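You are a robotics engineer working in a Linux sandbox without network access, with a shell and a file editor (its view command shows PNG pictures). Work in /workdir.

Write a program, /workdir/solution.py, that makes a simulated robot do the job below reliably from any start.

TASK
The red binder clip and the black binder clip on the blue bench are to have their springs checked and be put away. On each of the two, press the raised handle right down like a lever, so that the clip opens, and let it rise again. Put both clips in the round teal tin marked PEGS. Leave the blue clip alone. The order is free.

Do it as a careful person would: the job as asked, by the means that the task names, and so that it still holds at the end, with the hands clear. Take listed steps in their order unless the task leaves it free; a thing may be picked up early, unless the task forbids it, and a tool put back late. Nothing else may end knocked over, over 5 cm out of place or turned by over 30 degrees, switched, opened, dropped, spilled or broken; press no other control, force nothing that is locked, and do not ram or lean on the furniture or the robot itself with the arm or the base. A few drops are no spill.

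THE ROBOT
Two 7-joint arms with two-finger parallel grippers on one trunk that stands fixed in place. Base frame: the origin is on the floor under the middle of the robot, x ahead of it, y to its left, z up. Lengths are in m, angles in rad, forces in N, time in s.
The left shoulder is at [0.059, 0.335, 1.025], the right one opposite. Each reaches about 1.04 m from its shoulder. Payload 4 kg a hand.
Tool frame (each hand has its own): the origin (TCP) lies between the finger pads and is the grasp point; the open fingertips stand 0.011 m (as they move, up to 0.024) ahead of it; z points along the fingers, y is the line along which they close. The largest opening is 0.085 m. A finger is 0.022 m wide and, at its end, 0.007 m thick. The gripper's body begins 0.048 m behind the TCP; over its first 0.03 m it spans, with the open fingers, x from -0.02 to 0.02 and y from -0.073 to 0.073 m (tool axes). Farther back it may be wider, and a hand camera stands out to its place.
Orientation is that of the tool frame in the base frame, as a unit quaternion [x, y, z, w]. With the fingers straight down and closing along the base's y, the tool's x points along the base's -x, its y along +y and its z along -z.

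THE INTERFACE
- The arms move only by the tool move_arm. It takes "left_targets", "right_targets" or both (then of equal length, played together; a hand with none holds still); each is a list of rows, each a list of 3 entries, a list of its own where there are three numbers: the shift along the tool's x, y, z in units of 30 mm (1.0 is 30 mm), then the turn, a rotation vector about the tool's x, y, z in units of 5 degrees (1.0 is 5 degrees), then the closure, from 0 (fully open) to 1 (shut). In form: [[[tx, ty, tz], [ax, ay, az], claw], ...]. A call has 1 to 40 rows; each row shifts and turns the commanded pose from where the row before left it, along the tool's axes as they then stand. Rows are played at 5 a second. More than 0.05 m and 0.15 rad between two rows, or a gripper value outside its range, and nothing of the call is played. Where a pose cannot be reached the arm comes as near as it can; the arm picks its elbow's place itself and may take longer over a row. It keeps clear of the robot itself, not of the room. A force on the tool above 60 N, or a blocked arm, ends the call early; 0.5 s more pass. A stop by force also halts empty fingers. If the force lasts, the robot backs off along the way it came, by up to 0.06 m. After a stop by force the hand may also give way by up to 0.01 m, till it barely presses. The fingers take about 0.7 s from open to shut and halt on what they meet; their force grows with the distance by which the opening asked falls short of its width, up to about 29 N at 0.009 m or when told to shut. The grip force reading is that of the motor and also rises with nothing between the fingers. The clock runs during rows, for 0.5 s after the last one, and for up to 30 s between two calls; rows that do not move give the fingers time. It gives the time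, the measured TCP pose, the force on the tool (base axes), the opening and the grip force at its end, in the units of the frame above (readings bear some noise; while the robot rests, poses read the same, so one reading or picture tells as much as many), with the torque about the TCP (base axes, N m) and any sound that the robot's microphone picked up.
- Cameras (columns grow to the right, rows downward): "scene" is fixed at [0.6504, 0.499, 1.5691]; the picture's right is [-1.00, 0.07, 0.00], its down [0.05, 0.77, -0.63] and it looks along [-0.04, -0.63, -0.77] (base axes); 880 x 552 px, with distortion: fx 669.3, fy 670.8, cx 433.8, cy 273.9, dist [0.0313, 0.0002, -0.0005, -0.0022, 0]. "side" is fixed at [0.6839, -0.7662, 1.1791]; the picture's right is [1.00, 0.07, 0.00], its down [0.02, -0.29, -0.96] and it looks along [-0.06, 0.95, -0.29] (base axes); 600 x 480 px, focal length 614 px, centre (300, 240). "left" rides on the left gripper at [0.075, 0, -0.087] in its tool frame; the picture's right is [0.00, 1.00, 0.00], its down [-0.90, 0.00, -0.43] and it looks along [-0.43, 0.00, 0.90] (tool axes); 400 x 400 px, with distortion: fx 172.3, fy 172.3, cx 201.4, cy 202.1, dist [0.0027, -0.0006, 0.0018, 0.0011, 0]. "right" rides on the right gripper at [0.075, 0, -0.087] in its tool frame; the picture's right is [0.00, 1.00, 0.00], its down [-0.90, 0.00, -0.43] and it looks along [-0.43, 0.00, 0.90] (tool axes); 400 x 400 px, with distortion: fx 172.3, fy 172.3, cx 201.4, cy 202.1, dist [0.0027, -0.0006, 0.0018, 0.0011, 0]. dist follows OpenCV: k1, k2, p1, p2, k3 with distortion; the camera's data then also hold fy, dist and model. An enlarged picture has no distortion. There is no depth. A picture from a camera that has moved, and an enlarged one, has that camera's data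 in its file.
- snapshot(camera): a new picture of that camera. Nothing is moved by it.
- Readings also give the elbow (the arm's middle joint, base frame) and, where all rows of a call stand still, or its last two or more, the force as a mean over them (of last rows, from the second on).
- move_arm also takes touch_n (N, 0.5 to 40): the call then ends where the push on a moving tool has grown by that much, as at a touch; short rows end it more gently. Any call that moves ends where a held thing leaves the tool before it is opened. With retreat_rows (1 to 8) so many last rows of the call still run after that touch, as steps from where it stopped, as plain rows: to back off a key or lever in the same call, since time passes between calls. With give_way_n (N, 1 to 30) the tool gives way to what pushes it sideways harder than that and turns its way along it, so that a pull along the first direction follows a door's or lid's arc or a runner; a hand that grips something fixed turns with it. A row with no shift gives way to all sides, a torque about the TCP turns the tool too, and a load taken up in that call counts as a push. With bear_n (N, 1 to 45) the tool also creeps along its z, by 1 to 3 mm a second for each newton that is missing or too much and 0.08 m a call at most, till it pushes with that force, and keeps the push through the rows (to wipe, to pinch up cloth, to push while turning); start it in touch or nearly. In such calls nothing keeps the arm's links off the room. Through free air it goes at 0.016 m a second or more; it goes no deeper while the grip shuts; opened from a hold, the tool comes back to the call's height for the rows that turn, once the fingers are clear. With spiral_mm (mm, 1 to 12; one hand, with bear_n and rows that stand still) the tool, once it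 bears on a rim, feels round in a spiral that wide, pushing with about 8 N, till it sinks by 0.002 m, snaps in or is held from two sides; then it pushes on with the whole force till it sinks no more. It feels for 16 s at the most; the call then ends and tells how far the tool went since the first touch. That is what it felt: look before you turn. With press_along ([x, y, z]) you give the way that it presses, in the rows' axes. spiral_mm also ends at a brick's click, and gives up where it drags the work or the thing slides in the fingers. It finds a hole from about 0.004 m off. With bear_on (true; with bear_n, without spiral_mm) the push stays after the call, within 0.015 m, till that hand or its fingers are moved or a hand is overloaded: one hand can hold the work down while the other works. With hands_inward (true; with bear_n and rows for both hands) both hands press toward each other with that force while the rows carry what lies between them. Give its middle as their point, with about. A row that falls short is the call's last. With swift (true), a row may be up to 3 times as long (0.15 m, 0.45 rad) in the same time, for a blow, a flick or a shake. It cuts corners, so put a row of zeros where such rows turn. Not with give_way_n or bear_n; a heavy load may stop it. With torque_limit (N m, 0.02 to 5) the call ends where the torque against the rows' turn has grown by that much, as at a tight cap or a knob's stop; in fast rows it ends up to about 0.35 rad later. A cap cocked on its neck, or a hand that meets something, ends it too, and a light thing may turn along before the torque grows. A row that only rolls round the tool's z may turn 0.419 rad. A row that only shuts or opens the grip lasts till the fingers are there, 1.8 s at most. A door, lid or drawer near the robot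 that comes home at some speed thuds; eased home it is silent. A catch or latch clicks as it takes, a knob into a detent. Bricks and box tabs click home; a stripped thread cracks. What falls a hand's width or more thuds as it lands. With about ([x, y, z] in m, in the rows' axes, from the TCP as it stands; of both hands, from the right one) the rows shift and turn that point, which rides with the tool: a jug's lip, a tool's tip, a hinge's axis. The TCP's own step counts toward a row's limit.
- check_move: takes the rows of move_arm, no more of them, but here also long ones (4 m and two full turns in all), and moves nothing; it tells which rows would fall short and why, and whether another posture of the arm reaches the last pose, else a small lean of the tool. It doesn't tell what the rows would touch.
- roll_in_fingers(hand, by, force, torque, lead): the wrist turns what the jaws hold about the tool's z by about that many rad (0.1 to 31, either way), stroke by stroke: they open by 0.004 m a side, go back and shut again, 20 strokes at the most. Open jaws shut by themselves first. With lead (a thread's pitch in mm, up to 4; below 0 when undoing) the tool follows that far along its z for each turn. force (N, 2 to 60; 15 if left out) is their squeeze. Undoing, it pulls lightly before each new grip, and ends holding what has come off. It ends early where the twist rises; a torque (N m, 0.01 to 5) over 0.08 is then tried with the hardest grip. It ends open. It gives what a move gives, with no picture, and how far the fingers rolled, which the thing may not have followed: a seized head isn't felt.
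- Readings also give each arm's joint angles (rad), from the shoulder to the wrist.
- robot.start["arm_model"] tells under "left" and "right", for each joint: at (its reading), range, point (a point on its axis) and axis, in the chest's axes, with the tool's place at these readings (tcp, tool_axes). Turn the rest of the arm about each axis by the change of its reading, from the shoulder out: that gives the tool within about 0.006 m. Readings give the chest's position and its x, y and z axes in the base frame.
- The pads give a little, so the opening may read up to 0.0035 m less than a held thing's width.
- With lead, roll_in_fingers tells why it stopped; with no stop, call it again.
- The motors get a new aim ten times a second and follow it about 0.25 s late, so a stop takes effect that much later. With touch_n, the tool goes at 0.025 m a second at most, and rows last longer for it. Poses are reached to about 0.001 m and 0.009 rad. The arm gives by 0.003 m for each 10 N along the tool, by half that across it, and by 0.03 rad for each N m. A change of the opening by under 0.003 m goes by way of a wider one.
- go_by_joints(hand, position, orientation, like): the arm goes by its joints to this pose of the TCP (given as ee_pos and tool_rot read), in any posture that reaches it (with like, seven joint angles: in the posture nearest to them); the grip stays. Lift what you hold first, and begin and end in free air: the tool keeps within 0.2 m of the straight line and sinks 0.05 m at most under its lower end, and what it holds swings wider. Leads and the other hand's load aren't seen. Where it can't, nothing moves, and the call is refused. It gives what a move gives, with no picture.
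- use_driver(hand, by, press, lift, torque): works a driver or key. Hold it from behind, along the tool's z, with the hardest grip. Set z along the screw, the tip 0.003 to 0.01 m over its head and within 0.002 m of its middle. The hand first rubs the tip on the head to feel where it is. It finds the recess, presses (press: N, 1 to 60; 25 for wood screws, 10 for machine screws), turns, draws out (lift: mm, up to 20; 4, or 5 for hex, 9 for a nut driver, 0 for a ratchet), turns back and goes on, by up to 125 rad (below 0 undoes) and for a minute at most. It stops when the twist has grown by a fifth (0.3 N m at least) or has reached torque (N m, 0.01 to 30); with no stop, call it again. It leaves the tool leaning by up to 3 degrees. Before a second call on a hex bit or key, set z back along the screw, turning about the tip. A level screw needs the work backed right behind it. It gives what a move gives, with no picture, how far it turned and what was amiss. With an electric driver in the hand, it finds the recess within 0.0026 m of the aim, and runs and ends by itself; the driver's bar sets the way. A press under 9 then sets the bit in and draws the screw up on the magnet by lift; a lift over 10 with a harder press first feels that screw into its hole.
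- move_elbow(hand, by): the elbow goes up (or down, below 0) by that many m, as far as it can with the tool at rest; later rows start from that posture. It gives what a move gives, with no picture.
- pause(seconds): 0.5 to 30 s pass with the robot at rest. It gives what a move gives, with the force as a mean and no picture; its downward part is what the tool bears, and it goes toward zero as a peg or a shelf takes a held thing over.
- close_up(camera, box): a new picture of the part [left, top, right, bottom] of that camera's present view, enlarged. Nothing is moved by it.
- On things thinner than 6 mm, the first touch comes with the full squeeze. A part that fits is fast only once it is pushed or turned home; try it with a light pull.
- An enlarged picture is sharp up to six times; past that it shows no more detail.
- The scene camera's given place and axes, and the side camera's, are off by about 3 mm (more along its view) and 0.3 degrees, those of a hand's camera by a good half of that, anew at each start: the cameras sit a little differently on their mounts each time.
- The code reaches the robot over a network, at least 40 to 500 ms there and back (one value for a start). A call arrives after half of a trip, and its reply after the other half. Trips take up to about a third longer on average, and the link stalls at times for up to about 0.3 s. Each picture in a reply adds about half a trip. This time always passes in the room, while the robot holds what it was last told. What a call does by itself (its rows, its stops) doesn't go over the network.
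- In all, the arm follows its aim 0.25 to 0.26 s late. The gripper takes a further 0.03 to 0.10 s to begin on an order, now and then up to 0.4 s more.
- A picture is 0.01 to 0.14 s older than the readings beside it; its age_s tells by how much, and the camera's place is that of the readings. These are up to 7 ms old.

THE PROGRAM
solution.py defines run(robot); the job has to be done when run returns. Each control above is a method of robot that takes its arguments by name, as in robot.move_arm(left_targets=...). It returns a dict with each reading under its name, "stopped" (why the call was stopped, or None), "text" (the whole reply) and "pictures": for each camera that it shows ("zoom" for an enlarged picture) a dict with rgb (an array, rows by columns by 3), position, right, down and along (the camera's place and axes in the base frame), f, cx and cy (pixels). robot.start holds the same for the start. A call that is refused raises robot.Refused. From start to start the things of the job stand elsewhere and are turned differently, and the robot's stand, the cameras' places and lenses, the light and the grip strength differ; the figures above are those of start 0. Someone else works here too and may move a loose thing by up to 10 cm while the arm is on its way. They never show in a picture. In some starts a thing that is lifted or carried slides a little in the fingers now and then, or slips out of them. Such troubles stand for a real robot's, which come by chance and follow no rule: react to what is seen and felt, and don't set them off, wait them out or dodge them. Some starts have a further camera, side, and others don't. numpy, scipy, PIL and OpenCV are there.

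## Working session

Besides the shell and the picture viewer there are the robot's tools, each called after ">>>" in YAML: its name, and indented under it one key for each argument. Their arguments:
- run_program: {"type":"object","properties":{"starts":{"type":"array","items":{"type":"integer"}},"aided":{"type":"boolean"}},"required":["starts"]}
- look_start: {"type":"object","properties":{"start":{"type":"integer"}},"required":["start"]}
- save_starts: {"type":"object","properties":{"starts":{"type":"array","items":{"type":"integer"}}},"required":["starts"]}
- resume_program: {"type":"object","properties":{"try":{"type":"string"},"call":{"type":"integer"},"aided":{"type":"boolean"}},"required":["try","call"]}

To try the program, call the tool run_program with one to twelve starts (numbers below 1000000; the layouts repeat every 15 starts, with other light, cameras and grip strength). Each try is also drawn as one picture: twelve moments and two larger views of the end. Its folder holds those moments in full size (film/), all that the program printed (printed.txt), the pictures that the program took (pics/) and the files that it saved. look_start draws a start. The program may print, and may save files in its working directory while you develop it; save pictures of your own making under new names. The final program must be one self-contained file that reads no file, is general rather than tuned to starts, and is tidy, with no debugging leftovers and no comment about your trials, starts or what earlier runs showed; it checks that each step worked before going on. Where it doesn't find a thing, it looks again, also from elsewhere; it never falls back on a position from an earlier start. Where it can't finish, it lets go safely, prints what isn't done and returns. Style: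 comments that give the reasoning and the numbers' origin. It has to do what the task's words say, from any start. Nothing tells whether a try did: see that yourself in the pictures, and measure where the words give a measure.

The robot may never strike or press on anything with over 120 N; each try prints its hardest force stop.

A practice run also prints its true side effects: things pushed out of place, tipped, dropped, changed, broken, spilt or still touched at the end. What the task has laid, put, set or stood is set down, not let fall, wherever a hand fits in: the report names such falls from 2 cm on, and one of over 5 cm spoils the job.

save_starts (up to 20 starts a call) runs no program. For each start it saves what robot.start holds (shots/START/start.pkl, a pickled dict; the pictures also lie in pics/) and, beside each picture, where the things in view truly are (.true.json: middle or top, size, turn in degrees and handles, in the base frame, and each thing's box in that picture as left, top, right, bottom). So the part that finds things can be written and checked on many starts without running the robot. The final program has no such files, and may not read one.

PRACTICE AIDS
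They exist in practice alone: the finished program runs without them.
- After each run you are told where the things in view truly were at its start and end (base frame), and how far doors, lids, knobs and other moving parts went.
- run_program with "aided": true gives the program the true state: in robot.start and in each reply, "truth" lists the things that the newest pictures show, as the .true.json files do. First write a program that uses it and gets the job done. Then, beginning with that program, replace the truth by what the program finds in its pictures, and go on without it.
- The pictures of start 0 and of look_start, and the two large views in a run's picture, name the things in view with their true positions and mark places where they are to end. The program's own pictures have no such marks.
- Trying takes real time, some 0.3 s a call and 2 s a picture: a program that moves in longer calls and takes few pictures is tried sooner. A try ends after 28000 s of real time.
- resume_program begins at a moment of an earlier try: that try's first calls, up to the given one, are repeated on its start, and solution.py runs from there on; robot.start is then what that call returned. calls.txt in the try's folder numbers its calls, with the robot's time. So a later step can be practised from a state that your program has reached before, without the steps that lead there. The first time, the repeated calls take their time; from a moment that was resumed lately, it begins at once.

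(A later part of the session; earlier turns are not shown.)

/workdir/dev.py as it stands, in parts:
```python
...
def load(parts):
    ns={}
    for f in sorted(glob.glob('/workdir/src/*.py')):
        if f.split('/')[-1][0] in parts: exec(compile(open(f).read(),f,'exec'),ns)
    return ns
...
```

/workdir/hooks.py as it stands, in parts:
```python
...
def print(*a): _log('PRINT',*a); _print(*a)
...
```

View /workdir/runs/012_start16/film.png

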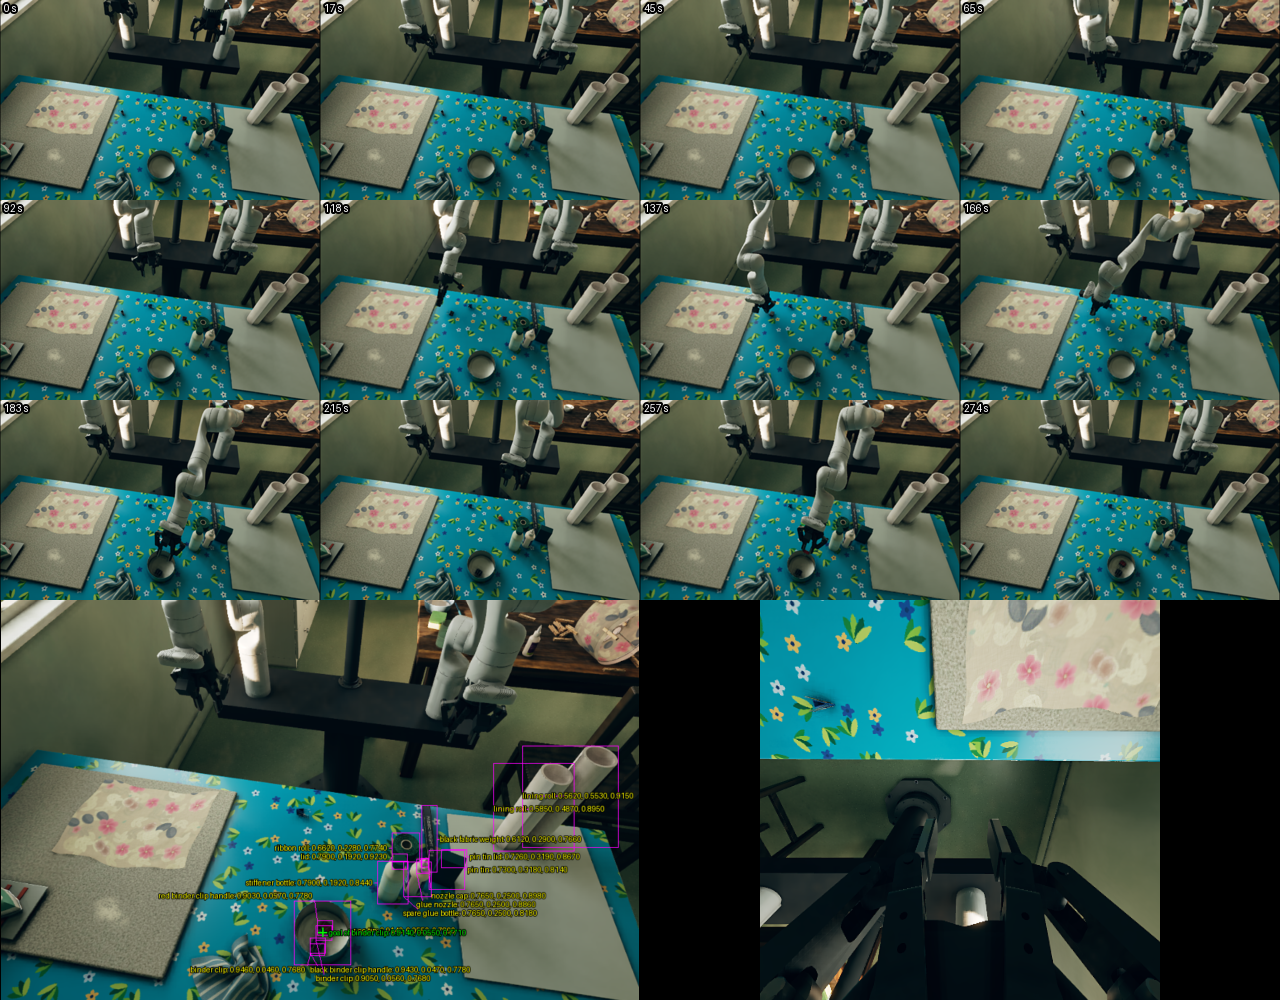

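>>> run_program:
  starts: [22,27,18,29]
  aided: true

```text
start 22: the program ran to its end; ended at 294 s after 151 calls; force stops 0; side effects: none; picture: runs/013_start22/film.png
truly, at the start (base frame, m): red binder clip handle middle [0.782, 0.24, 0.772], turned to -0.0 degrees (shut 0.0, open 32.0); black binder clip handle middle [0.671, -0.053, 0.772], turned to -0.0 degrees (shut 0.0, open 32.0); binder clip middle [0.778, 0.23, 0.772], turned 155.0 degrees; peg tin middle [0.723, 0.079, 0.786], turned 103.0 degrees; binder clip middle [0.677, -0.045, 0.772], turned -38.0 degrees; blue binder clip handle middle [0.594, 0.049, 0.772], turned to -0.0 degrees (shut 0.0, open 32.0); binder clip middle [0.604, 0.049, 0.772], turned -90.0 degrees; lid middle [0.79, 0.292, 0.923], turned -115.0 degrees; nozzle cap middle [0.765, 0.35, 0.898], turned -112.0 degrees
truly, at the end (base frame, m): red binder clip handle middle [0.749, 0.096, 0.783], turned to -0.0 degrees (shut 0.0, open 32.0); black binder clip handle middle [0.724, 0.079, 0.778], turned to -0.0 degrees (shut 0.0, open 32.0); binder clip middle [0.743, 0.093, 0.775], turned 30.0 degrees; peg tin middle [0.724, 0.079, 0.786], turned 103.0 degrees; binder clip middle [0.721, 0.077, 0.768], turned 32.0 degrees; black fabric weight middle [0.612, 0.39, 0.766], turned -85.0 degrees; nozzle cap middle [0.765, 0.35, 0.898], turned -112.0 degrees; pin tin lid middle [0.726, 0.419, 0.867], turned to -0.0 degrees (shut 0.0, open 120.0); ribbon roll middle [0.662, 0.328, 0.774], turned -90.0 degrees; lid middle [0.79, 0.292, 0.923], turned -115.0 degrees; glue nozzle middle [0.765, 0.35, 0.886], turned -112.0 degrees; lining roll middle [0.585, 0.587, 0.895], turned 50.0 degrees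; floral fabric piece middle [0.711, -0.374, 0.773]; pin tin middle [0.73, 0.418, 0.814], turned -105.0 degrees; spare glue bottle middle [0.765, 0.35, 0.818], turned -112.0 degrees; stiffener bottle middle [0.79, 0.292, 0.844], turned -115.0 degrees
truly, parts that move: red binder clip handle turns from 0 (shut) to 32 (open) degrees: -0 at the start, -0 to 32 on the way, -0 at the end; black binder clip handle turns from 0 (shut) to 32 (open) degrees: -0 at the start, -0 to 32 on the way, -0 at the end; blue binder clip handle turns from 0 (shut) to 32 (open) degrees: -0 at the start, -0 to -0 on the way, -0 at the end; pin tin lid turns from 0 (shut) to 120 (open) degrees: -0 at the start, -0 to -0 on the way, -0 at the end

start 27: the program ran to its end; ended at 272 s after 146 calls; force stops 0; side effects: none; picture: runs/013_start27/film.png
truly, at the start (base frame, m): red binder clip handle middle [0.897, 0.071, 0.772], turned to -0.0 degrees (shut 0.0, open 32.0); black binder clip handle middle [0.904, -0.155, 0.772], turned to -0.0 degrees (shut 0.0, open 32.0); binder clip middle [0.898, 0.061, 0.772], turned -174.0 degrees; peg tin middle [0.951, -0.045, 0.786], turned -84.0 degrees; binder clip middle [0.894, -0.158, 0.772], turned 103.0 degrees; lining roll middle [0.685, 0.487, 0.895], turned 50.0 degrees; black fabric weight middle [0.712, 0.29, 0.766], turned -85.0 degrees; ribbon roll middle [0.762, 0.228, 0.774], turned -90.0 degrees; pin tin lid middle [0.826, 0.319, 0.867], turned to -0.0 degrees (shut 0.0, open 120.0); lining roll middle [0.662, 0.553, 0.915], turned -20.0 degrees; nozzle cap middle [0.865, 0.25, 0.898], turned -112.0 degrees; glue nozzle middle [0.865, 0.25, 0.886], turned -112.0 degrees; lid middle [0.89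, 0.192, 0.923], turned -115.0 degrees; pin tin middle [0.83, 0.318, 0.814], turned -105.0 degrees; blue binder clip handle middle [0.694, -0.051, 0.772], turned to -0.0 degrees (shut 0.0, open 32.0); spare glue bottle middle [0.865, 0.25, 0.818], turned -112.0 degrees
truly, at the end (base frame, m): red binder clip handle middle [0.937, -0.044, 0.78], turned to -0.0 degrees (shut 0.0, open 32.0); black binder clip handle middle [0.976, -0.035, 0.778], turned to -0.0 degrees (shut 0.0, open 32.0); binder clip middle [0.941, -0.042, 0.771], turned -148.0 degrees; peg tin middle [0.951, -0.045, 0.786], turned -84.0 degrees; binder clip middle [0.973, -0.037, 0.768], turned 21.0 degrees; lining roll middle [0.685, 0.487, 0.895], turned 50.0 degrees; lining roll middle [0.662, 0.553, 0.915], turned -20.0 degrees; black fabric weight middle [0.712, 0.29, 0.766], turned -85.0 degrees; pin tin lid middle [0.826, 0.319, 0.867], turned to -0.0 degrees (shut 0.0, open 120.0); ribbon roll middle [0.762, 0.228, 0.774], turned -90.0 degrees; nozzle cap middle [0.865, 0.25, 0.898], turned -112.0 degrees; pin tin middle [0.83, 0.318, 0.814], turned -105.0 degrees; glue nozzle middle [0.865, 0.25, 0.886], turned -112.0 degrees; blue binder clip handle middle [0.694, -0.051, 0.772], turned to -0.0 degrees (shut 0.0, open 32.0); binder clip middle [0.704, -0.051, 0.772], turned -90.0 degrees; lid middle [0.89, 0.192, 0.923], turned -115.0 degrees
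truly, parts that move: red binder clip handle turns from 0 (shut) to 32 (open) degrees: -0 at the start, -0 to 32 on the way, -0 at the end; black binder clip handle turns from 0 (shut) to 32 (open) degrees: -0 at the start, -0 to 32 on the way, -0 at the end; pin tin lid turns from 0 (shut) to 120 (open) degrees: -0 at the start, -0 to -0 on the way, -0 at the end; blue binder clip handle turns from 0 (shut) to 32 (open) degrees: -0 at the start, -0 to -0 on the way, -0 at the end

start 18: the program ran to its end; ended at 365 s after 204 calls; force stops 0; side effects: none; picture: runs/013_start18/film.png
truly, at the start (base frame, m): red binder clip handle middle [0.758, 0.211, 0.772], turned to -0.0 degrees (shut 0.0, open 32.0); black binder clip handle middle [0.766, -0.081, 0.772], turned to -0.0 degrees (shut 0.0, open 32.0); binder clip middle [0.768, 0.21, 0.772], turned -102.0 degrees; peg tin middle [0.982, 0.103, 0.786], turned -77.0 degrees; binder clip middle [0.774, -0.089, 0.772], turned -138.0 degrees; blue binder clip handle middle [0.644, -0.001, 0.772], turned to -0.0 degrees (shut 0.0, open 32.0); binder clip middle [0.654, -0.001, 0.772], turned -90.0 degrees; black fabric weight middle [0.662, 0.34, 0.766], turned -85.0 degrees; lining roll middle [0.635, 0.537, 0.895], turned 50.0 degrees
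truly, at the end (base frame, m): red binder clip handle middle [0.978, 0.104, 0.784], turned to -0.0 degrees (shut 0.0, open 32.0); black binder clip handle middle [1.006, 0.097, 0.778], turned to -0.0 degrees (shut 0.0, open 32.0); binder clip middle [0.979, 0.104, 0.774], turned -15.0 degrees; peg tin middle [0.982, 0.103, 0.786], turned -77.0 degrees; binder clip middle [1.009, 0.096, 0.768], turned 166.0 degrees; lining roll middle [0.635, 0.537, 0.895], turned 50.0 degrees; black fabric weight middle [0.662, 0.34, 0.766], turned -85.0 degrees; pin tin lid middle [0.776, 0.369, 0.867], turned to -0.0 degrees (shut 0.0, open 120.0); ribbon roll middle [0.712, 0.278, 0.774], turned -90.0 degrees; nozzle cap middle [0.815, 0.3, 0.898], turned -112.0 degrees; lining roll middle [0.612, 0.603, 0.915], turned -20.0 degrees; glue nozzle middle [0.815, 0.3, 0.886], turned -112.0 degrees; lid middle [0.84, 0.242, 0.923], turned -115.0 degrees; pin tin middle [0.78, 0.368, 0.814], turned -105.0 degrees; spare glue bottle middle [0.815, 0.3, 0.818], turned -112.0 degrees; floral fabric piece middle [0.761, -0.424, 0.773]
truly, parts that move: red binder clip handle turns from 0 (shut) to 32 (open) degrees: -0 at the start, -0 to 32 on the way, -0 at the end; black binder clip handle turns from 0 (shut) to 32 (open) degrees: -0 at the start, -0 to 32 on the way, -0 at the end; blue binder clip handle turns from 0 (shut) to 32 (open) degrees: -0 at the start, -0 to -0 on the way, -0 at the end; pin tin lid turns from 0 (shut) to 120 (open) degrees: -0 at the start, -0 to -0 on the way, -0 at the end
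there is no way to lay the black clip

start 29: the program ran to its end; ended at 283 s after 147 calls; force stops 0; side effects: none; picture: runs/013_start29/film.png
truly, at the start (base frame, m): red binder clip handle middle [0.754, -0.001, 0.772], turned to -0.0 degrees (shut 0.0, open 32.0); black binder clip handle middle [0.755, -0.101, 0.772], turned to -0.0 degrees (shut 0.0, open 32.0); binder clip middle [0.755, 0.009, 0.772], turned -5.0 degrees; peg tin middle [0.954, -0.029, 0.786], turned 83.0 degrees; binder clip middle [0.765, -0.1, 0.772], turned -89.0 degrees; blue binder clip handle middle [0.694, -0.051, 0.772], turned to -0.0 degrees (shut 0.0, open 32.0); binder clip middle [0.704, -0.051, 0.772], turned -90.0 degrees
truly, at the end (base frame, m): red binder clip handle middle [0.945, -0.03, 0.778], turned to -0.0 degrees (shut 0.0, open 32.0); black binder clip handle middle [0.989, -0.016, 0.778], turned to -0.0 degrees (shut 0.0, open 32.0); binder clip middle [0.942, -0.031, 0.768], turned 19.0 degrees; peg tin middle [0.954, -0.029, 0.786], turned 83.0 degrees; binder clip middle [0.986, -0.017, 0.768], turned 12.0 degrees; lining roll middle [0.685, 0.487, 0.895], turned 50.0 degrees; lining roll middle [0.662, 0.553, 0.915], turned -20.0 degrees; black fabric weight middle [0.712, 0.29, 0.766], turned -85.0 degrees; pin tin lid middle [0.826, 0.319, 0.867], turned to -0.0 degrees (shut 0.0, open 120.0); ribbon roll middle [0.762, 0.228, 0.774], turned -90.0 degrees; nozzle cap middle [0.865, 0.25, 0.898], turned -112.0 degrees; pin tin middle [0.83, 0.318, 0.814], turned -105.0 degrees; glue nozzle middle [0.865, 0.25, 0.886], turned -112.0 degrees; blue binder clip handle middle [0.694, -0.051, 0.772], turned to -0.0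 degrees (shut 0.0, open 32.0); binder clip middle [0.704, -0.051, 0.772], turned -90.0 degrees; lid middle [0.89, 0.192, 0.923], turned -115.0 degrees
truly, parts that move: red binder clip handle turns from 0 (shut) to 32 (open) degrees: -0 at the start, -0 to 32 on the way, -0 at the end; black binder clip handle turns from 0 (shut) to 32 (open) degrees: -0 at the start, -0 to 32 on the way, -0 at the end; blue binder clip handle turns from 0 (shut) to 32 (open) degrees: -0 at the start, -0 to -0 on the way, -0 at the end; pin tin lid turns from 0 (shut) to 120 (open) degrees: -0 at the start, -0 to -0 on the way, -0 at the end
```

```bash
cd /workdir; cat > lg.sh <<'E'
#!/bin/bash
# condensed log
sed -E 's/ (red b|black) ax\[[^]]*\] now-?0\.0//g' runs/$1/log.txt | grep -v -E 'clip_colour|watch_tin \(.*False|find_tin' | cut -c1-${2:-170}
E
chmod +x lg.sh; ./lg.sh 013_start22
```

```text
>> survey ()
   calibrate () = 0.7616 4.6s
     #43 zoom  clip[0.778, 0.23, 0.772] y155 t0 clip[0.677, -0.045, 0.772] y-38 t0 clip[0.604, 0.049, 0.772] y-90 t0
   fit_clip () = (0.7849 standing(0.7730,0.2357,154)) 0.6s
     #46 zoom  clip[0.778, 0.23, 0.772] y155 t0 clip[0.677, -0.045, 0.772] y-38 t0 clip[0.604, 0.049, 0.772] y-90 t0
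   fit_clip () = (0.7193 standing(0.6783,-0.0528,-37)) 0.6s
     #49 zoom  clip[0.778, 0.23, 0.772] y155 t0 clip[0.677, -0.045, 0.772] y-38 t0 clip[0.604, 0.049, 0.772] y-90 t0
   fit_clip () = (0.6618 standing(0.5979,0.0428,-92)) 0.6s
>> lay (black)
   plan_laying () = ((opt(0.1 left [0.6569 -0.0370 0.7945 tw-37 ln8,-6]) [0.0158 -0.0000 0.0234 tw-0 ln10,0]) [0.6501 -0.0627 0.7976 tw38 ln20,-34] lying(0.6750,-0.0600,3
>> pick (black opt(0.1 left [0.6569 -0.0370 0.7945 tw-37 ln8,-6]))
     #51 l 6 [0.6449 -0.0287 0.8627 tw-37 ln8,-6] w38.0 F1  
     #52 zoom  clip[0.778, 0.23, 0.772] y155 t0 clip[0.677, -0.045, 0.772] y-38 t0 clip[0.604, 0.049, 0.772] y-90 t0
   fit_clip () = (0.7617 standing(0.6778,-0.0527,-38)) 0.7s
     #53 l 3 [0.6528 -0.0343 0.8211 tw-39 ln8,-7] w38.0 F0  
     #54 l 1 [0.6530 -0.0336 0.8226 tw-39 ln8,-6] w38.0 F1  
     #55 l 10 [0.6591 -0.0368 0.7955 tw-38 ln8,-6] w38.0 F1 {'touch_n': 3} 
   lower (left [0.6570 -0.0361 0.7945 tw-38 ln8,-6]) = 0.0007 0.0s
     #56 l 3 [0.6587 -0.0366 0.7954 tw-38 ln8,-6] w22.2 F2  
     #57 l 3 [0.6535 -0.0331 0.8131 tw-39 ln8,-6] w22.2 F1  
>> set_down (black left [0.0140 0.0007 0.0241 tw0 ln10,0] standing lying(0.6750,-0.0600,30))
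     #58 l 16 [0.6517 -0.0612 0.8252 tw38 ln20,-34] w22.2 F1  
     #59 l 1 [0.6507 -0.0615 0.8251 tw38 ln20,-34] w22.2 F1  
     #60 l 10 [0.6503 -0.0613 0.7975 tw38 ln21,-33] w22.2 F1 {'touch_n': 3} 
   lower (left [0.6509 -0.0609 0.7975 tw38 ln20,-34] [-0. -0. -1.]) = 0.0000 0.0s
     #61 l 3 [0.6504 -0.0613 0.7978 tw38 ln21,-33] w33.6 F1  
     #62 l 15 [0.6251 -0.0746 0.8508 tw38 ln21,-33] w33.6 F1  
     #63 l 3 [0.6252 -0.0748 0.8508 tw38 ln21,-33] w37.5 F1  
     #64 zoom  clip[0.778, 0.23, 0.772] y155 t0 clip[0.668, -0.062, 0.764] y26 t90 clip[0.604, 0.049, 0.772] y-90 t0
   fit_clip () = (0.6744 lying(0.6732,-0.0598,26)) 0.6s
>> press (black opt(0.1 left [0.6535 -0.0692 0.8084 tw-64 ln4,2]))
     #66 l 21 [0.6491 -0.0713 0.8785 tw-64 ln4,2] w37.5 F1  
     #67 zoom  clip[0.778, 0.23, 0.772] y155 t0 clip[0.668, -0.062, 0.764] y26 t90 clip[0.604, 0.049, 0.772] y-90 t0
   fit_clip () = (0.7281 lying(0.6731,-0.0580,26)) 0.6s
     #68 l 3 [0.6490 -0.0714 0.8787 tw-64 ln4,2] w0.0 F1  
     #69 l 4 [0.6528 -0.0673 0.8329 tw-65 ln3,2] w0.0 F1  
     #70 l 7 [0.6533 -0.0684 0.8146 tw-65 ln3,2] w0.0 F0 {'touch_n': 3} 
     #71 l 10 [0.6548 -0.0687 0.8086 tw-64 ln4,1] w0.0 F6 {'bear_n': 5} 
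     #72 l 10 [0.6545 -0.0715 0.7984 tw-65 ln4,1] w0.0 F26 {'bear_n': 26}  heard: thud
     #73 l 10 [0.6560 -0.0725 0.7984 tw-65 ln5,1] w0.0 F34 {'bear_n': 32} 
     #74 l 10 [0.6559 -0.0703 0.8089 tw-65 ln4,1] w0.0 F6 {'bear_n': 5} 
     #75 l 6 [0.6546 -0.0668 0.8185 tw-65 ln4,1] w0.0 F1  
     #76 l 5 [0.6475 -0.0704 0.8772 tw-65 ln3,2] w0.0 F1  
     #77 l 3 [0.6477 -0.0703 0.8774 tw-65 ln3,2] w37.9 F0  
     #78 zoom  clip[0.778, 0.23, 0.772] y155 t0 clip[0.669, -0.061, 0.764] y26 t90 clip[0.604, 0.049, 0.772] y-90 t0
   fit_clip () = (0.7328 lying(0.6743,-0.0578,26)) 0.7s
>> stow (black opt(0.4 right [0.6709 -0.0595 0.7885 tw26 ln9,4]))
>> pick (black opt(0.4 right [0.6709 -0.0595 0.7885 tw26 ln9,4]))
     #81 r 10 [0.6613 -0.0654 0.8553 tw26 ln9,4] w38.1 F1  
     #82 zoom  clip[0.778, 0.23, 0.772] y155 t0 clip[0.669, -0.061, 0.764] y26 t90 clip[0.604, 0.049, 0.772] y-90 t0
   fit_clip () = (0.7291 lying(0.6743,-0.0594,26)) 0.8s
     #83 r 3 [0.6671 -0.0643 0.8171 tw26 ln9,4] w38.1 F1  
     #84 r 1 [0.6653 -0.0626 0.8161 tw26 ln9,4] w38.1 F1  
     #85 r 10 [0.6718 -0.0616 0.7890 tw26 ln9,4] w38.1 F1 {'touch_n': 3} 
   lower (right [0.6709 -0.0611 0.7885 tw26 ln9,4]) = 0.0004 0.0s
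     #86 r 3 [0.6718 -0.0616 0.7891 tw26 ln9,4] w24.7 F3  
     #87 r 3 [0.6665 -0.0620 0.8074 tw26 ln9,4] w24.7 F1  
     #88 r 12 [0.7150 0.0751 0.8601 tw32 ln10,7] w24.7 F0  
     #91 r 3 [0.7215 0.0782 0.8197 tw32 ln10,6] w24.7 F1  
     #92 r 10 [0.7258 0.0797 0.7936 tw32 ln10,6] w24.7 F1 {'touch_n': 3} stopped in row 10 (right hand): the force on the tool changed by as much as was asked; the comman
   lower (right [0.7266 0.0817 0.7913 tw32 ln10,6]) = 0.0027 0.0s
     #93 r 3 [0.7260 0.0806 0.7940 tw32 ln10,7] w34.3 F1  
     #94 r 9 [0.7143 0.0719 0.8603 tw32 ln10,7] w34.3 F1  
     #95 r 3 [0.7145 0.0717 0.8605 tw32 ln10,7] w38.6 F0  
>> lay (red)
   plan_laying () = ((opt(5.6 left [0.7910 0.2202 0.7924 tw-26 ln8,16]) [-0.0160 0.0000 0.0191 tw-180 ln-0,-0]) [0.6421 0.1977 0.7972 tw-116 ln30,-29] lying(0.6600,0.2100
>> pick (red opt(5.6 left [0.7910 0.2202 0.7924 tw-26 ln8,16]))
     #98 l 11 [0.7821 0.1982 0.8561 tw-26 ln8,16] w37.9 F1  
     #99 zoom  clip[0.778, 0.23, 0.772] y155 t0 clip[0.724, 0.079, 0.768] y32 t90 clip[0.604, 0.049, 0.772] y-90 t0
   fit_clip () = (0.6249 standing(0.7733,0.2354,153)) 0.8s
     #100 l 3 [0.7879 0.2125 0.8205 tw-27 ln8,16] w37.9 F1  
     #101 l 1 [0.7866 0.2121 0.8187 tw-27 ln8,16] w37.9 F1  
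     #102 l 10 [0.7910 0.2198 0.7927 tw-27 ln8,16] w37.9 F1 {'touch_n': 3} 
   lower (left [0.7912 0.2198 0.7924 tw-27 ln8,16]) = 0.0003 0.0s
     #103 l 3 [0.7913 0.2199 0.7936 tw-27 ln8,16] w22.8 F2  
     #104 l 3 [0.7881 0.2151 0.8110 tw-27 ln8,16] w22.8 F0  
>> set_down (red left [-0.0160 0.0006 0.0203 tw180 ln-0,-0] standing lying(0.6600,0.2100,60))
     #105 l 25 [0.6416 0.1960 0.8250 tw-115 ln30,-29] w22.8 F1  
     #106 l 1 [0.6431 0.1984 0.8248 tw-116 ln30,-29] w22.8 F1  
     #107 l 1 [0.6417 0.1985 0.8260 tw-115 ln30,-29] w22.8 F1  
     #108 l 10 [0.6412 0.1980 0.7967 tw-115 ln30,-29] w22.8 F1 {'touch_n': 3} 
   lower (left [0.6419 0.1981 0.7972 tw-116 ln30,-29] [-0. -0. -1.]) = -0.0005 0.0s
     #109 l 3 [0.6408 0.1982 0.7969 tw-115 ln30,-29] w34.4 F0  
     #110 l 15 [0.6267 0.1717 0.8509 tw-115 ln30,-29] w34.4 F1  
     #111 l 3 [0.6267 0.1717 0.8510 tw-115 ln30,-29] w38.1 F1  
     #112 zoom  clip[0.653, 0.205, 0.764] y63 t90 clip[0.724, 0.079, 0.768] y32 t90 clip[0.604, 0.049, 0.772] y-90 t0
   fit_clip () = (0.4081 standing(0.6579,0.2226,-120)) 1.0s
     #114 zoom  clip[0.653, 0.205, 0.764] y63 t90 clip[0.724, 0.079, 0.768] y32 t90 clip[0.604, 0.049, 0.772] y-90 t0
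   fit_clip () = (0.6688 lying(0.6553,0.2105,62)) 0.7s
>> press (red opt(0.0 left [0.6451 0.1912 0.8084 tw-28 ln2,4]))
     #116 l 4 [0.6428 0.1887 0.8784 tw-28 ln2,4] w38.1 F1  
     #117 zoom  clip[0.653, 0.205, 0.764] y63 t90 clip[0.724, 0.079, 0.768] y32 t90 clip[0.604, 0.049, 0.772] y-90 t0
   fit_clip () = (0.6812 lying(0.6546,0.2109,63)) 0.6s
     #118 l 3 [0.6426 0.1893 0.8781 tw-28 ln2,4] w0.0 F1  
     #119 l 3 [0.6451 0.1916 0.8333 tw-27 ln2,3] w0.0 F1  
     #120 l 7 [0.6440 0.1898 0.8135 tw-27 ln2,4] w0.0 F1 {'touch_n': 3} 
     #121 l 1 [0.6449 0.1913 0.8147 tw-27 ln2,4] w0.0 F1  
     #122 l 10 [0.6454 0.1910 0.8085 tw-27 ln2,4] w0.0 F4 {'bear_n': 5} 
     #123 l 10 [0.6459 0.1879 0.7985 tw-27 ln2,4] w0.0 F26 {'bear_n': 26}  heard: thud
     #124 l 10 [0.6463 0.1879 0.7984 tw-27 ln2,4] w0.0 F35 {'bear_n': 32} 
     #125 l 10 [0.6468 0.1913 0.8085 tw-27 ln2,4] w0.0 F6 {'bear_n': 5} 
     #126 l 6 [0.6451 0.1926 0.8200 tw-27 ln2,4] w0.0 F1  
     #127 l 4 [0.6430 0.1857 0.8794 tw-27 ln2,3] w0.0 F1  
     #128 l 3 [0.6431 0.1860 0.8790 tw-27 ln2,4] w38.2 F0  
     #129 zoom  clip[0.652, 0.206, 0.764] y63 t90 clip[0.724, 0.079, 0.768] y32 t90 clip[0.604, 0.049, 0.772] y-90 t0
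   fit_clip () = (0.6669 lying(0.6538,0.2115,63)) 0.7s
>> stow (red opt(0.9 right [0.6502 0.2044 0.7888 tw63 ln9,18]))
>> pick (red opt(0.9 right [0.6502 0.2044 0.7888 tw63 ln9,18]))
     #132 r 16 [0.6372 0.1812 0.8551 tw64 ln9,18] w38.6 F2  
     #133 zoom  clip[0.652, 0.206, 0.764] y63 t90 clip[0.724, 0.079, 0.768] y32 t90 clip[0.604, 0.049, 0.772] y-90 t0
   fit_clip () = (0.6883 lying(0.6555,0.2107,63)) 0.6s
     #134 r 3 [0.6467 0.1980 0.8139 tw63 ln9,18] w38.6 F1  
     #135 r 1 [0.6483 0.1946 0.8151 tw63 ln9,18] w38.6 F1  
     #136 r 10 [0.6517 0.2033 0.7886 tw63 ln9,18] w38.6 F1 {'touch_n': 3} 
   lower (right [0.6519 0.2036 0.7888 tw63 ln9,18]) = -0.0001 0.0s
     #137 r 3 [0.6516 0.2030 0.7885 tw63 ln9,18] w24.7 F0  
     #138 r 3 [0.6495 0.1974 0.8074 tw63 ln9,18] w24.7 F1  
     #139 r 11 [0.7142 0.0756 0.8549 tw32 ln18,11] w24.7 F0  
     #142 r 3 [0.7295 0.0821 0.8173 tw32 ln18,11] w24.7 F1  
     #143 r 1 [0.7290 0.0834 0.8157 tw32 ln18,11] w24.7 F1  
     #144 r 10 [0.7295 0.0846 0.8135 tw32 ln18,11] w24.7 F1 {'touch_n': 3} stopped in row 4 (right hand): the force on the tool changed by as much as was asked; the comma
   lower (right [0.7372 0.0883 0.7904 tw32 ln18,11]) = 0.0246 0.0s
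     #145 r 3 [0.7288 0.0844 0.8135 tw32 ln18,11] w34.4 F1  
     #146 r 9 [0.7071 0.0707 0.8782 tw32 ln18,11] w34.4 F1  
     #147 r 3 [0.7072 0.0710 0.8786 tw32 ln18,11] w38.5 F1  
     #150 zoom  clip[0.743, 0.093, 0.775] y30 t90 clip[0.721, 0.077, 0.768] y32 t90 clip[0.604, 0.049, 0.772] y-90 t0
```

```bash
cd /workdir; ./lg.sh 013_start18 | grep -v -E '^ +#[0-9]+ [lr] [0-9]+ .*F[0-2]  $'
```

```text
>> survey ()
   calibrate () = 0.7601 4.7s
     #43 zoom  clip[0.768, 0.21, 0.772] y-102 t0 clip[0.774, -0.089, 0.772] y-138 t0 clip[0.654, -0.001, 0.772] y-90 t0
   fit_clip () = (0.6371 standing(0.7609,0.2051,-105)) 0.7s
     #46 zoom  clip[0.768, 0.21, 0.772] y-102 t0 clip[0.774, -0.089, 0.772] y-138 t0 clip[0.654, -0.001, 0.772] y-90 t0
   fit_clip () = (0.5798 standing(0.7651,-0.0904,-139)) 0.6s
     #49 zoom  clip[0.768, 0.21, 0.772] y-102 t0 clip[0.774, -0.089, 0.772] y-138 t0
   fit_clip () = (0.5231 standing(0.5847,0.3499,-166)) 0.7s
     #51 zoom  clip[0.768, 0.21, 0.772] y-102 t0 clip[0.774, -0.089, 0.772] y-138 t0
   fit_clip () = (0.4223 lying(0.7084,0.2757,91)) 0.7s
     #54 zoom  clip[0.768, 0.21, 0.772] y-102 t0 clip[0.774, -0.089, 0.772] y-138 t0
   fit_clip () = (0.5084 standing(0.7657,0.3593,-122)) 0.6s
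>> lay (black)
PRINT there is no way to lay the black clip
>> survey ()
     #93 zoom  clip[0.768, 0.21, 0.772] y-102 t0 clip[0.774, -0.089, 0.772] y-138 t0 clip[0.654, -0.001, 0.772] y-90 t0
   fit_clip () = (0.6629 standing(0.7607,0.2053,-105)) 0.6s
     #96 zoom  clip[0.768, 0.21, 0.772] y-102 t0 clip[0.774, -0.089, 0.772] y-138 t0 clip[0.654, -0.001, 0.772] y-90 t0
   fit_clip () = (0.5651 standing(0.7658,-0.0908,-138)) 0.9s
     #99 zoom  clip[0.768, 0.21, 0.772] y-102 t0 clip[0.774, -0.089, 0.772] y-138 t0
   fit_clip () = (0.5127 lying(0.5919,0.3394,-172)) 1.0s
     #101 zoom  clip[0.768, 0.21, 0.772] y-102 t0 clip[0.774, -0.089, 0.772] y-138 t0
   fit_clip () = (0.4249 lying(0.7088,0.2805,-110)) 0.7s
     #104 zoom  clip[0.768, 0.21, 0.772] y-102 t0 clip[0.774, -0.089, 0.772] y-138 t0
   fit_clip () = (0.4781 standing(0.7677,0.3608,-122)) 1.0s
>> lay (black)
   plan_laying () = ((opt(0.2 right [0.7802 -0.0777 0.7929 tw42 ln7,7]) [-0.0158 -0.0000 0.0178 tw180 ln10,-0]) [0.6938 0.0592 0.7955 tw31 ln-2,45] lying(0.6750,0.0600,21
>> pick (black opt(0.2 right [0.7802 -0.0777 0.7929 tw42 ln7,7]))
     #107 zoom  clip[0.768, 0.21, 0.772] y-102 t0 clip[0.774, -0.089, 0.772] y-138 t0 clip[0.654, -0.001, 0.772] y-90 t0
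   fit_clip () = (0.5967 standing(0.7650,-0.0904,-138)) 0.8s
     #110 r 10 [0.7798 -0.0775 0.7925 tw43 ln8,7] w37.6 F0 {'touch_n': 3} 
   lower (right [0.7794 -0.0773 0.7929 tw42 ln7,7]) = -0.0004 0.0s
>> set_down (black right [-0.0160 -0.0006 0.0175 tw-180 ln10,-0] standing lying(0.6750,0.0600,210))
     #115 r 10 [0.6945 0.0596 0.7947 tw30 ln-2,45] w22.3 F1 {'touch_n': 3} 
   lower (right [0.6943 0.0591 0.7955 tw31 ln-2,46] [-0. -0. -1.]) = -0.0008 0.0s
     #119 zoom  clip[0.768, 0.21, 0.772] y-102 t0 clip[0.685, 0.063, 0.764] y-153 t90 clip[0.654, -0.001, 0.772] y-90 t0
   fit_clip () = (0.4045 standing(0.6819,0.0621,24)) 0.8s
     #122 zoom  clip[0.768, 0.21, 0.772] y-102 t0 clip[0.685, 0.063, 0.764] y-153 t90 clip[0.654, -0.001, 0.772] y-90 t0
   fit_clip () = (0.7214 lying(0.6776,0.0601,-154)) 0.9s
>> press (black opt(0.2 left [0.6972 0.0695 0.8068 tw-64 ln-4,-2]))
     #125 zoom  clip[0.768, 0.21, 0.772] y-102 t0 clip[0.685, 0.063, 0.764] y-153 t90 clip[0.654, -0.001, 0.772] y-90 t0
   fit_clip () = (0.7299 lying(0.6769,0.0615,-156)) 0.8s
     #128 l 7 [0.6966 0.0712 0.8126 tw-66 ln-4,-1] w0.0 F1 {'touch_n': 3} 
     #129 l 10 [0.6974 0.0708 0.8089 tw-66 ln-4,-1] w0.0 F5 {'bear_n': 5} 
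     #130 l 10 [0.7007 0.0728 0.7986 tw-66 ln-3,-2] w0.0 F26 {'bear_n': 26}  heard: thud
     #131 l 10 [0.7011 0.0726 0.7985 tw-66 ln-3,-2] w0.0 F34 {'bear_n': 32} 
     #132 l 10 [0.6976 0.0703 0.8086 tw-66 ln-4,-2] w0.0 F4 {'bear_n': 5} 
     #136 zoom  clip[0.768, 0.21, 0.772] y-102 t0 clip[0.684, 0.064, 0.764] y-154 t90 clip[0.654, -0.001, 0.772] y-90 t0
   fit_clip () = (0.7275 lying(0.6758,0.0617,-156)) 0.7s
>> stow (black opt(0.9 left [0.6793 0.0633 0.7869 tw24 ln-9,-4]))
>> pick (black opt(0.9 left [0.6793 0.0633 0.7869 tw24 ln-9,-4]))
     #139 zoom  clip[0.768, 0.21, 0.772] y-102 t0 clip[0.684, 0.064, 0.764] y-154 t90 clip[0.654, -0.001, 0.772] y-90 t0
   fit_clip () = (0.7096 lying(0.6759,0.0596,-154)) 0.7s
     #141 l 10 [0.6787 0.0611 0.7860 tw26 ln-9,-5] w38.3 F1 {'touch_n': 3} 
   lower (left [0.6793 0.0612 0.7869 tw26 ln-9,-4]) = -0.0010 0.0s
     #149 l 10 [0.9883 0.1019 0.8061 tw-14 ln46,-12] w24.5 F1 {'touch_n': 3} 
   lower (left [0.9884 0.1024 0.8065 tw-14 ln47,-12]) = -0.0003 0.0s
>> lay (red)
   plan_laying () = ((opt(2.3 left [0.7646 0.2203 0.7932 tw75 ln5,19]) [-0.0150 0.0000 0.0165 tw180 ln20,-0]) [0.6901 0.0997 0.7950 tw-123 ln18,-47] lying(0.7050,0.1050,6
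>> pick (red opt(2.3 left [0.7646 0.2203 0.7932 tw75 ln5,19]))
     #155 zoom  clip[0.768, 0.21, 0.772] y-102 t0 clip[1.009, 0.096, 0.768] y166 t90 clip[0.654, -0.001, 0.772] y-90 t0
   fit_clip () = (0.7118 standing(0.7627,0.2035,-102)) 0.6s
     #157 l 10 [0.7657 0.2184 0.7929 tw77 ln4,20] w37.8 F1 {'touch_n': 3} 
   lower (left [0.7660 0.2186 0.7932 tw78 ln4,20]) = -0.0002 0.0s
>> set_down (red left [-0.0148 0.0003 0.0164 tw180 ln20,0] standing lying(0.7050,0.1050,60))
     #164 l 10 [0.6908 0.0993 0.7943 tw-123 ln18,-47] w22.0 F0 {'touch_n': 3} 
   lower (left [0.6905 0.0998 0.7950 tw-123 ln18,-47] [-0. -0. -1.]) = -0.0007 0.0s
     #168 zoom  clip[0.699, 0.095, 0.764] y58 t90 clip[1.009, 0.096, 0.768] y166 t90 clip[0.654, -0.001, 0.772] y-90 t0
   fit_clip () = (0.3526 standing(0.6989,0.0852,-145)) 0.7s
     #170 zoom  clip[0.699, 0.095, 0.764] y58 t90 clip[1.009, 0.096, 0.768] y166 t90 clip[0.654, -0.001, 0.772] y-90 t0
   fit_clip () = (0.7180 lying(0.7016,0.1013,59)) 0.6s
>> press (red opt(0.0 left [0.6904 0.0826 0.8068 tw-31 ln2,3]))
     #173 zoom  clip[0.699, 0.095, 0.764] y58 t90 clip[1.009, 0.096, 0.768] y166 t90 clip[0.654, -0.001, 0.772] y-90 t0
   fit_clip () = (0.7115 lying(0.7014,0.1022,59)) 0.7s
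     #176 l 7 [0.6903 0.0830 0.8104 tw-32 ln2,3] w0.2 F2 {'touch_n': 3} 
     #178 l 10 [0.6911 0.0834 0.8089 tw-31 ln2,3] w0.2 F5 {'bear_n': 5} 
     #179 l 10 [0.6917 0.0803 0.7986 tw-31 ln3,3] w0.2 F26 {'bear_n': 26}  heard: thud
     #180 l 10 [0.6920 0.0802 0.7985 tw-31 ln3,3] w0.2 F33 {'bear_n': 32} 
     #181 l 10 [0.6929 0.0832 0.8087 tw-31 ln3,3] w0.2 F4 {'bear_n': 5} 
     #185 zoom  clip[0.7, 0.096, 0.764] y58 t90 clip[1.009, 0.096, 0.768] y166 t90 clip[0.654, -0.001, 0.772] y-90 t0
   fit_clip () = (0.7131 lying(0.7022,0.1026,59)) 0.8s
>> stow (red opt(0.9 left [0.7042 0.1059 0.7869 tw59 ln-5,-9]))
>> pick (red opt(0.9 left [0.7042 0.1059 0.7869 tw59 ln-5,-9]))
     #188 zoom  clip[0.7, 0.096, 0.764] y58 t90 clip[1.009, 0.096, 0.768] y166 t90 clip[0.654, -0.001, 0.772] y-90 t0
   fit_clip () = (0.6877 lying(0.7032,0.1003,58)) 0.8s
     #191 l 10 [0.7064 0.1036 0.7857 tw58 ln-5,-9] w38.0 F1 {'touch_n': 3} 
   lower (left [0.7052 0.1036 0.7869 tw58 ln-5,-8]) = -0.0010 0.0s
     #198 l 10 [0.9658 0.1075 0.8132 tw-14 ln41,-10] w25.0 F2 {'touch_n': 3} 
   lower (left [0.9668 0.1078 0.8134 tw-14 ln41,-10]) = 0.0004 0.0s
     #203 zoom  clip[0.979, 0.104, 0.774] y-15 t90 clip[1.009, 0.096, 0.768] y166 t90 clip[0.654, -0.001, 0.772] y-90 t0
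```

```bash
cd /workdir; cat dev.py; cat mont.py; ls runs/013_start18/pics | grep zoom.png | tr '\n' ' '; P=runs/013_start18/pics; F=$(ls $P/*zoom.png | head -6); L=$(for s in 012_start16 013_start22 013_start27 013_start18 013_start29; do ls runs/$s/pics/*zoom.png | tail -1; done); python3 mont.py pics/m1.png 4 320 $F $L
```

```text
import glob,pickle,sys,time
import numpy as np
def load(parts):
    ns={}
    for f in sorted(glob.glob('/workdir/src/*.py')):
        if f.split('/')[-1][0] in parts: exec(compile(open(f).read(),f,'exec'),ns)
    return ns
def datasets():
    for f in sorted(glob.glob('/workdir/runs/009_*/data.pkl')):
        yield int(f.split('start')[1].split('/')[0]),pickle.load(open(f,'rb'))
def survey(ns,s,D,ks=(0,1,2,3,6,7,8,9)):
    z,mounts=pickle.load(open('/workdir/cal.pkl','rb'))[s]
    V=ns['View']
    return z,mounts,[V('scene',D['start']['scene'],mounts['scene'])]+[V(side,p,mounts[side]) for k,(side,T,p) in enumerate(D['survey']) if k in ks]
def tin_truth(D): return np.array([t for tt in D['truth'] if tt for t in tt if t['name']=='peg tin'][0]['centre'][:2])
def draw(ns,view,T,half=90,out=None):
    import cv2
    im=np.ascontiguousarray((255*(view.rgb/255)**0.7).astype(np.uint8)[:,:,::-1])
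    c=view.project(T[:3,3])[0]; k=2.0
    sc=view.focal[0]/view.rays(T[:3,3])[2]; z=4000/sc
    M=np.column_stack([z*np.eye(2),125-z*c]); im=cv2.warpAffine(im,M,(250,250))
    for (p,n,w),col in zip(ns['clip_marks'](view,T),((0,255,255),(0,0,255),(255,0,255))):
        for q,ww in zip(p,w):
            if ww>0: x,y=np.rint((q-c)*z+125).astype(int); cv2.circle(im,(int(x),int(y)),1,col,-1)
    return im
def surveys(ns,starts=None):
    import os
    for f in sorted(glob.glob('/workdir/runs/010_*/data.pkl')):
        s=int(f.split('start')[1].split('/')[0])
        if starts and s not in starts: continue
        D=pickle.load(open(f,'rb')); V=ns['View']; cf=f.replace('data','cal')
        z,mounts=pickle.load(open(cf,'rb')) if os.path.exists(cf) else (None,{k:np.zeros(6) for k in ('left','right','scene')})
        views=[V('scene',D['start']['scene'],mounts['scene'])]+[V(side,p,mounts[side]) for side,T,p in D['survey']]
        if z is None:
            t=time.time(); z=ns['calibrate'](views,mounts,0.76); print(s,'z %.4f t %.1f'%(z,time.time()-t)); pickle.dump((z,mounts),open(cf,'wb'))
        yield s,D,z,mounts,views
import sys,cv2,numpy as np
def mont(files,out,cols=3,w=560,h=None):
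    ims=[]
    for f in files:
        im=cv2.imread(f) if isinstance(f,str) else f
        H=h or w
        s=min(w/im.shape[1],H/im.shape[0]); im=cv2.resize(im,None,fx=s,fy=s,interpolation=cv2.INTER_CUBIC if s>1 else cv2.INTER_AREA)
        c=np.zeros((H,w,3),np.uint8); c[:im.shape[0],:im.shape[1]]=im[:H,:w]
        if isinstance(f,str): cv2.putText(c,'/'.join(f.split('/')[-3::2]),(3,14),0,0.45,(0,255,255),1)
        ims.append(c)
    while len(ims)%cols: ims.append(ims[0]*0)
    cv2.imwrite(out,np.vstack([np.hstack(ims[i:i+cols]) for i in range(0,len(ims),cols)]))
if __name__=='__main__':
    mont(sys.argv[4:],sys.argv[1],int(sys.argv[2]),int(sys.argv[3]))
053_zoom.png 057_zoom.png 061_zoom.png 063_zoom.png 067_zoom.png 113_zoom.png 116_zoom.png 120_zoom.png 122_zoom.png 126_zoom.png 129_zoom.png 143_zoom.png 146_zoom.png 149_zoom.png 161_zoom.png 164_zoom.png 181_zoom.png 195_zoom.png 198_zoom.png 201_zoom.png 214_zoom.png 217_zoom.png 232_zoom.png 
```

View /workdir/pics/m1.png

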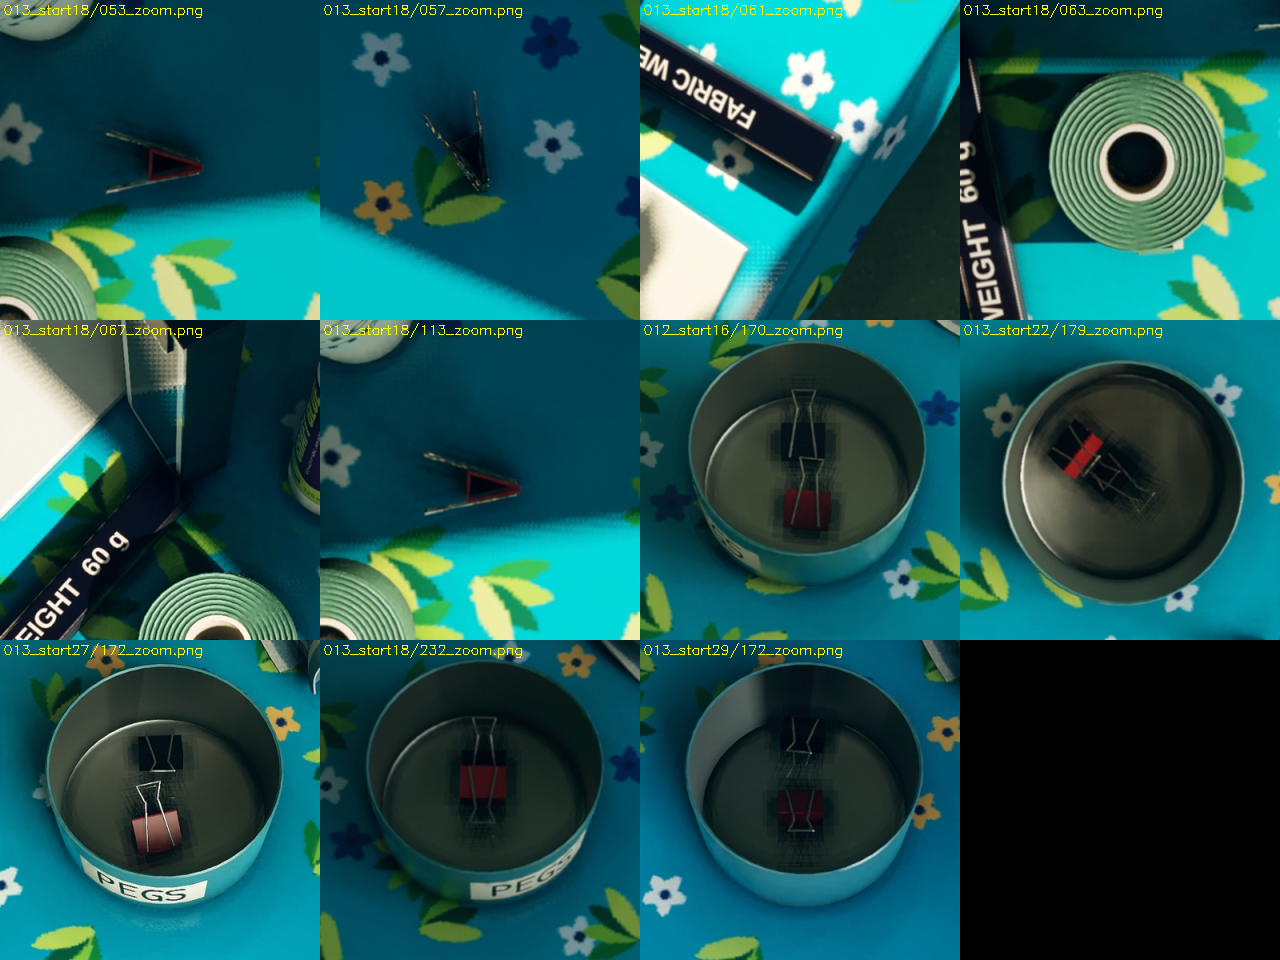

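```bash
cd /workdir; cat runs/013_start18/pics/010_left.json | head -c 600; echo; ls runs/013_start18/pics | grep json | head -24 | tr '\n' ' '; echo; cat t_fit.py; cat t_spots.py; ls shots | tr '\n' ' '; ls shots/3 shots/3/pics; python3 -c "
import json;d=json.load(open('shots/3/pics/000_scene.true.json'));print(type(d)); L=d if isinstance(d,list) else list(d.values())[0]
for t in L:
  if 'clip' in t['name']: print(t)"
```

```text
{"position": [0.7552, 0.2419, 1.0914], "right": [0.754, -0.639, 0.1521], "down": [-0.6451, -0.6767, 0.3549], "along": [-0.1238, -0.3657, -0.9225], "f": 172.3, "cx": 201.4, "cy": 202.1, "fy": 172.3, "dist": [0.0027, -0.0006, 0.0018, 0.0011, 0], "model": "radial", "age_s": 0.023}
000_left.json 000_right.json 000_scene.json 000_side.json 007_scene.json 010_left.json 013_left.json 015_left.json 017_left.json 020_left.json 022_left.json 024_left.json 027_left.json 032_right.json 035_right.json 037_right.json 039_right.json 042_right.json 044_right.json 046_right.json 049_right.json 053_zoom.json 057_zoom.json 061_zoom.json 
from dev import *
from mont import mont
ns=load('abcd'); globals().update(ns)
ims=[];E=[];fits=[]
rng=np.random.default_rng(0)
for s,D in datasets():
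    z,mounts,views=survey(ns,s,D)
    o=''
    for col,side,T,pic,(b,h) in D['zoom']:
        v=View(side,pic,mounts[side]); yaw=b['yaw']*DEG
        c=np.array(b['centre'][:2])+(turn(yaw*UP)@[-0.0004+0.007,-0.0032,0])[:2]
        t=time.time(); sc,rest,xy,y=fit_clip([v],c+rng.uniform(-.01,.01,2),z); t=time.time()-t
        e=(turn(-yaw*UP)@np.append(xy-c,0))[:2]*1000
        o+=f' | {col[:3]} {side[0]} {sc:.2f} {rest[0]} {e[0]:.1f} {e[1]:.1f} {wrap(y-yaw)/DEG:.0f}'
        E.append([e[0],e[1],wrap(y-yaw)/DEG]); ims.append(draw(ns,v,clip_pose(rest,xy,y,z)))
    print(s,o,'%.1f'%t)
print(np.median(E,0),np.std(E,0))
mont(ims[:36],'pics/m1.png',6,250)
from dev import *
from mont import mont
ns=load('abc'); globals().update(ns)
rows=[]
for s,D in datasets():
    if s not in (15,18,22,28): continue
    z,mounts,views=survey(ns,s,D)
    P,S=dark_spots(views,z)
    g=Grid(ns['WORK_LOW'],ns['WORK_HIGH'],0.001)
    st=[v.sample(g.at(z+0.01)) for v in views]
    A=np.array([np.where(m[...,None],c,np.nan) for c,m in st])
    im=np.nan_to_num(np.nanmedian(A,0))
    im=np.ascontiguousarray((255*(im/255)**0.7).astype(np.uint8)[:,:,::-1])
    for k,p in enumerate(P[:20]):
        i,j=g.index(p); cv2.circle(im,(int(j),int(i)),16,(0,0,255),1); cv2.putText(im,str(k),(int(j)+14,int(i)-10),0,0.5,(0,255,255),1)
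    rows.append(im)
mont(rows,'pics/m1.png',2,880,660)
0 1 10 11 12 13 14 2 3 4 5 6 7 8 9 shots/3:
pics
start.pkl

shots/3/pics:
000_left.json
000_left.png
000_left.true.json
000_right.json
000_right.png
000_right.true.json
000_scene.json
000_scene.png
000_scene.true.json
000_side.json
000_side.png
000_side.true.json
<class 'dict'>Traceback (most recent call last):
  File "<string>", line 3, in <module>
    for t in L:
             ^
TypeError: 'float' object is not iterable
```

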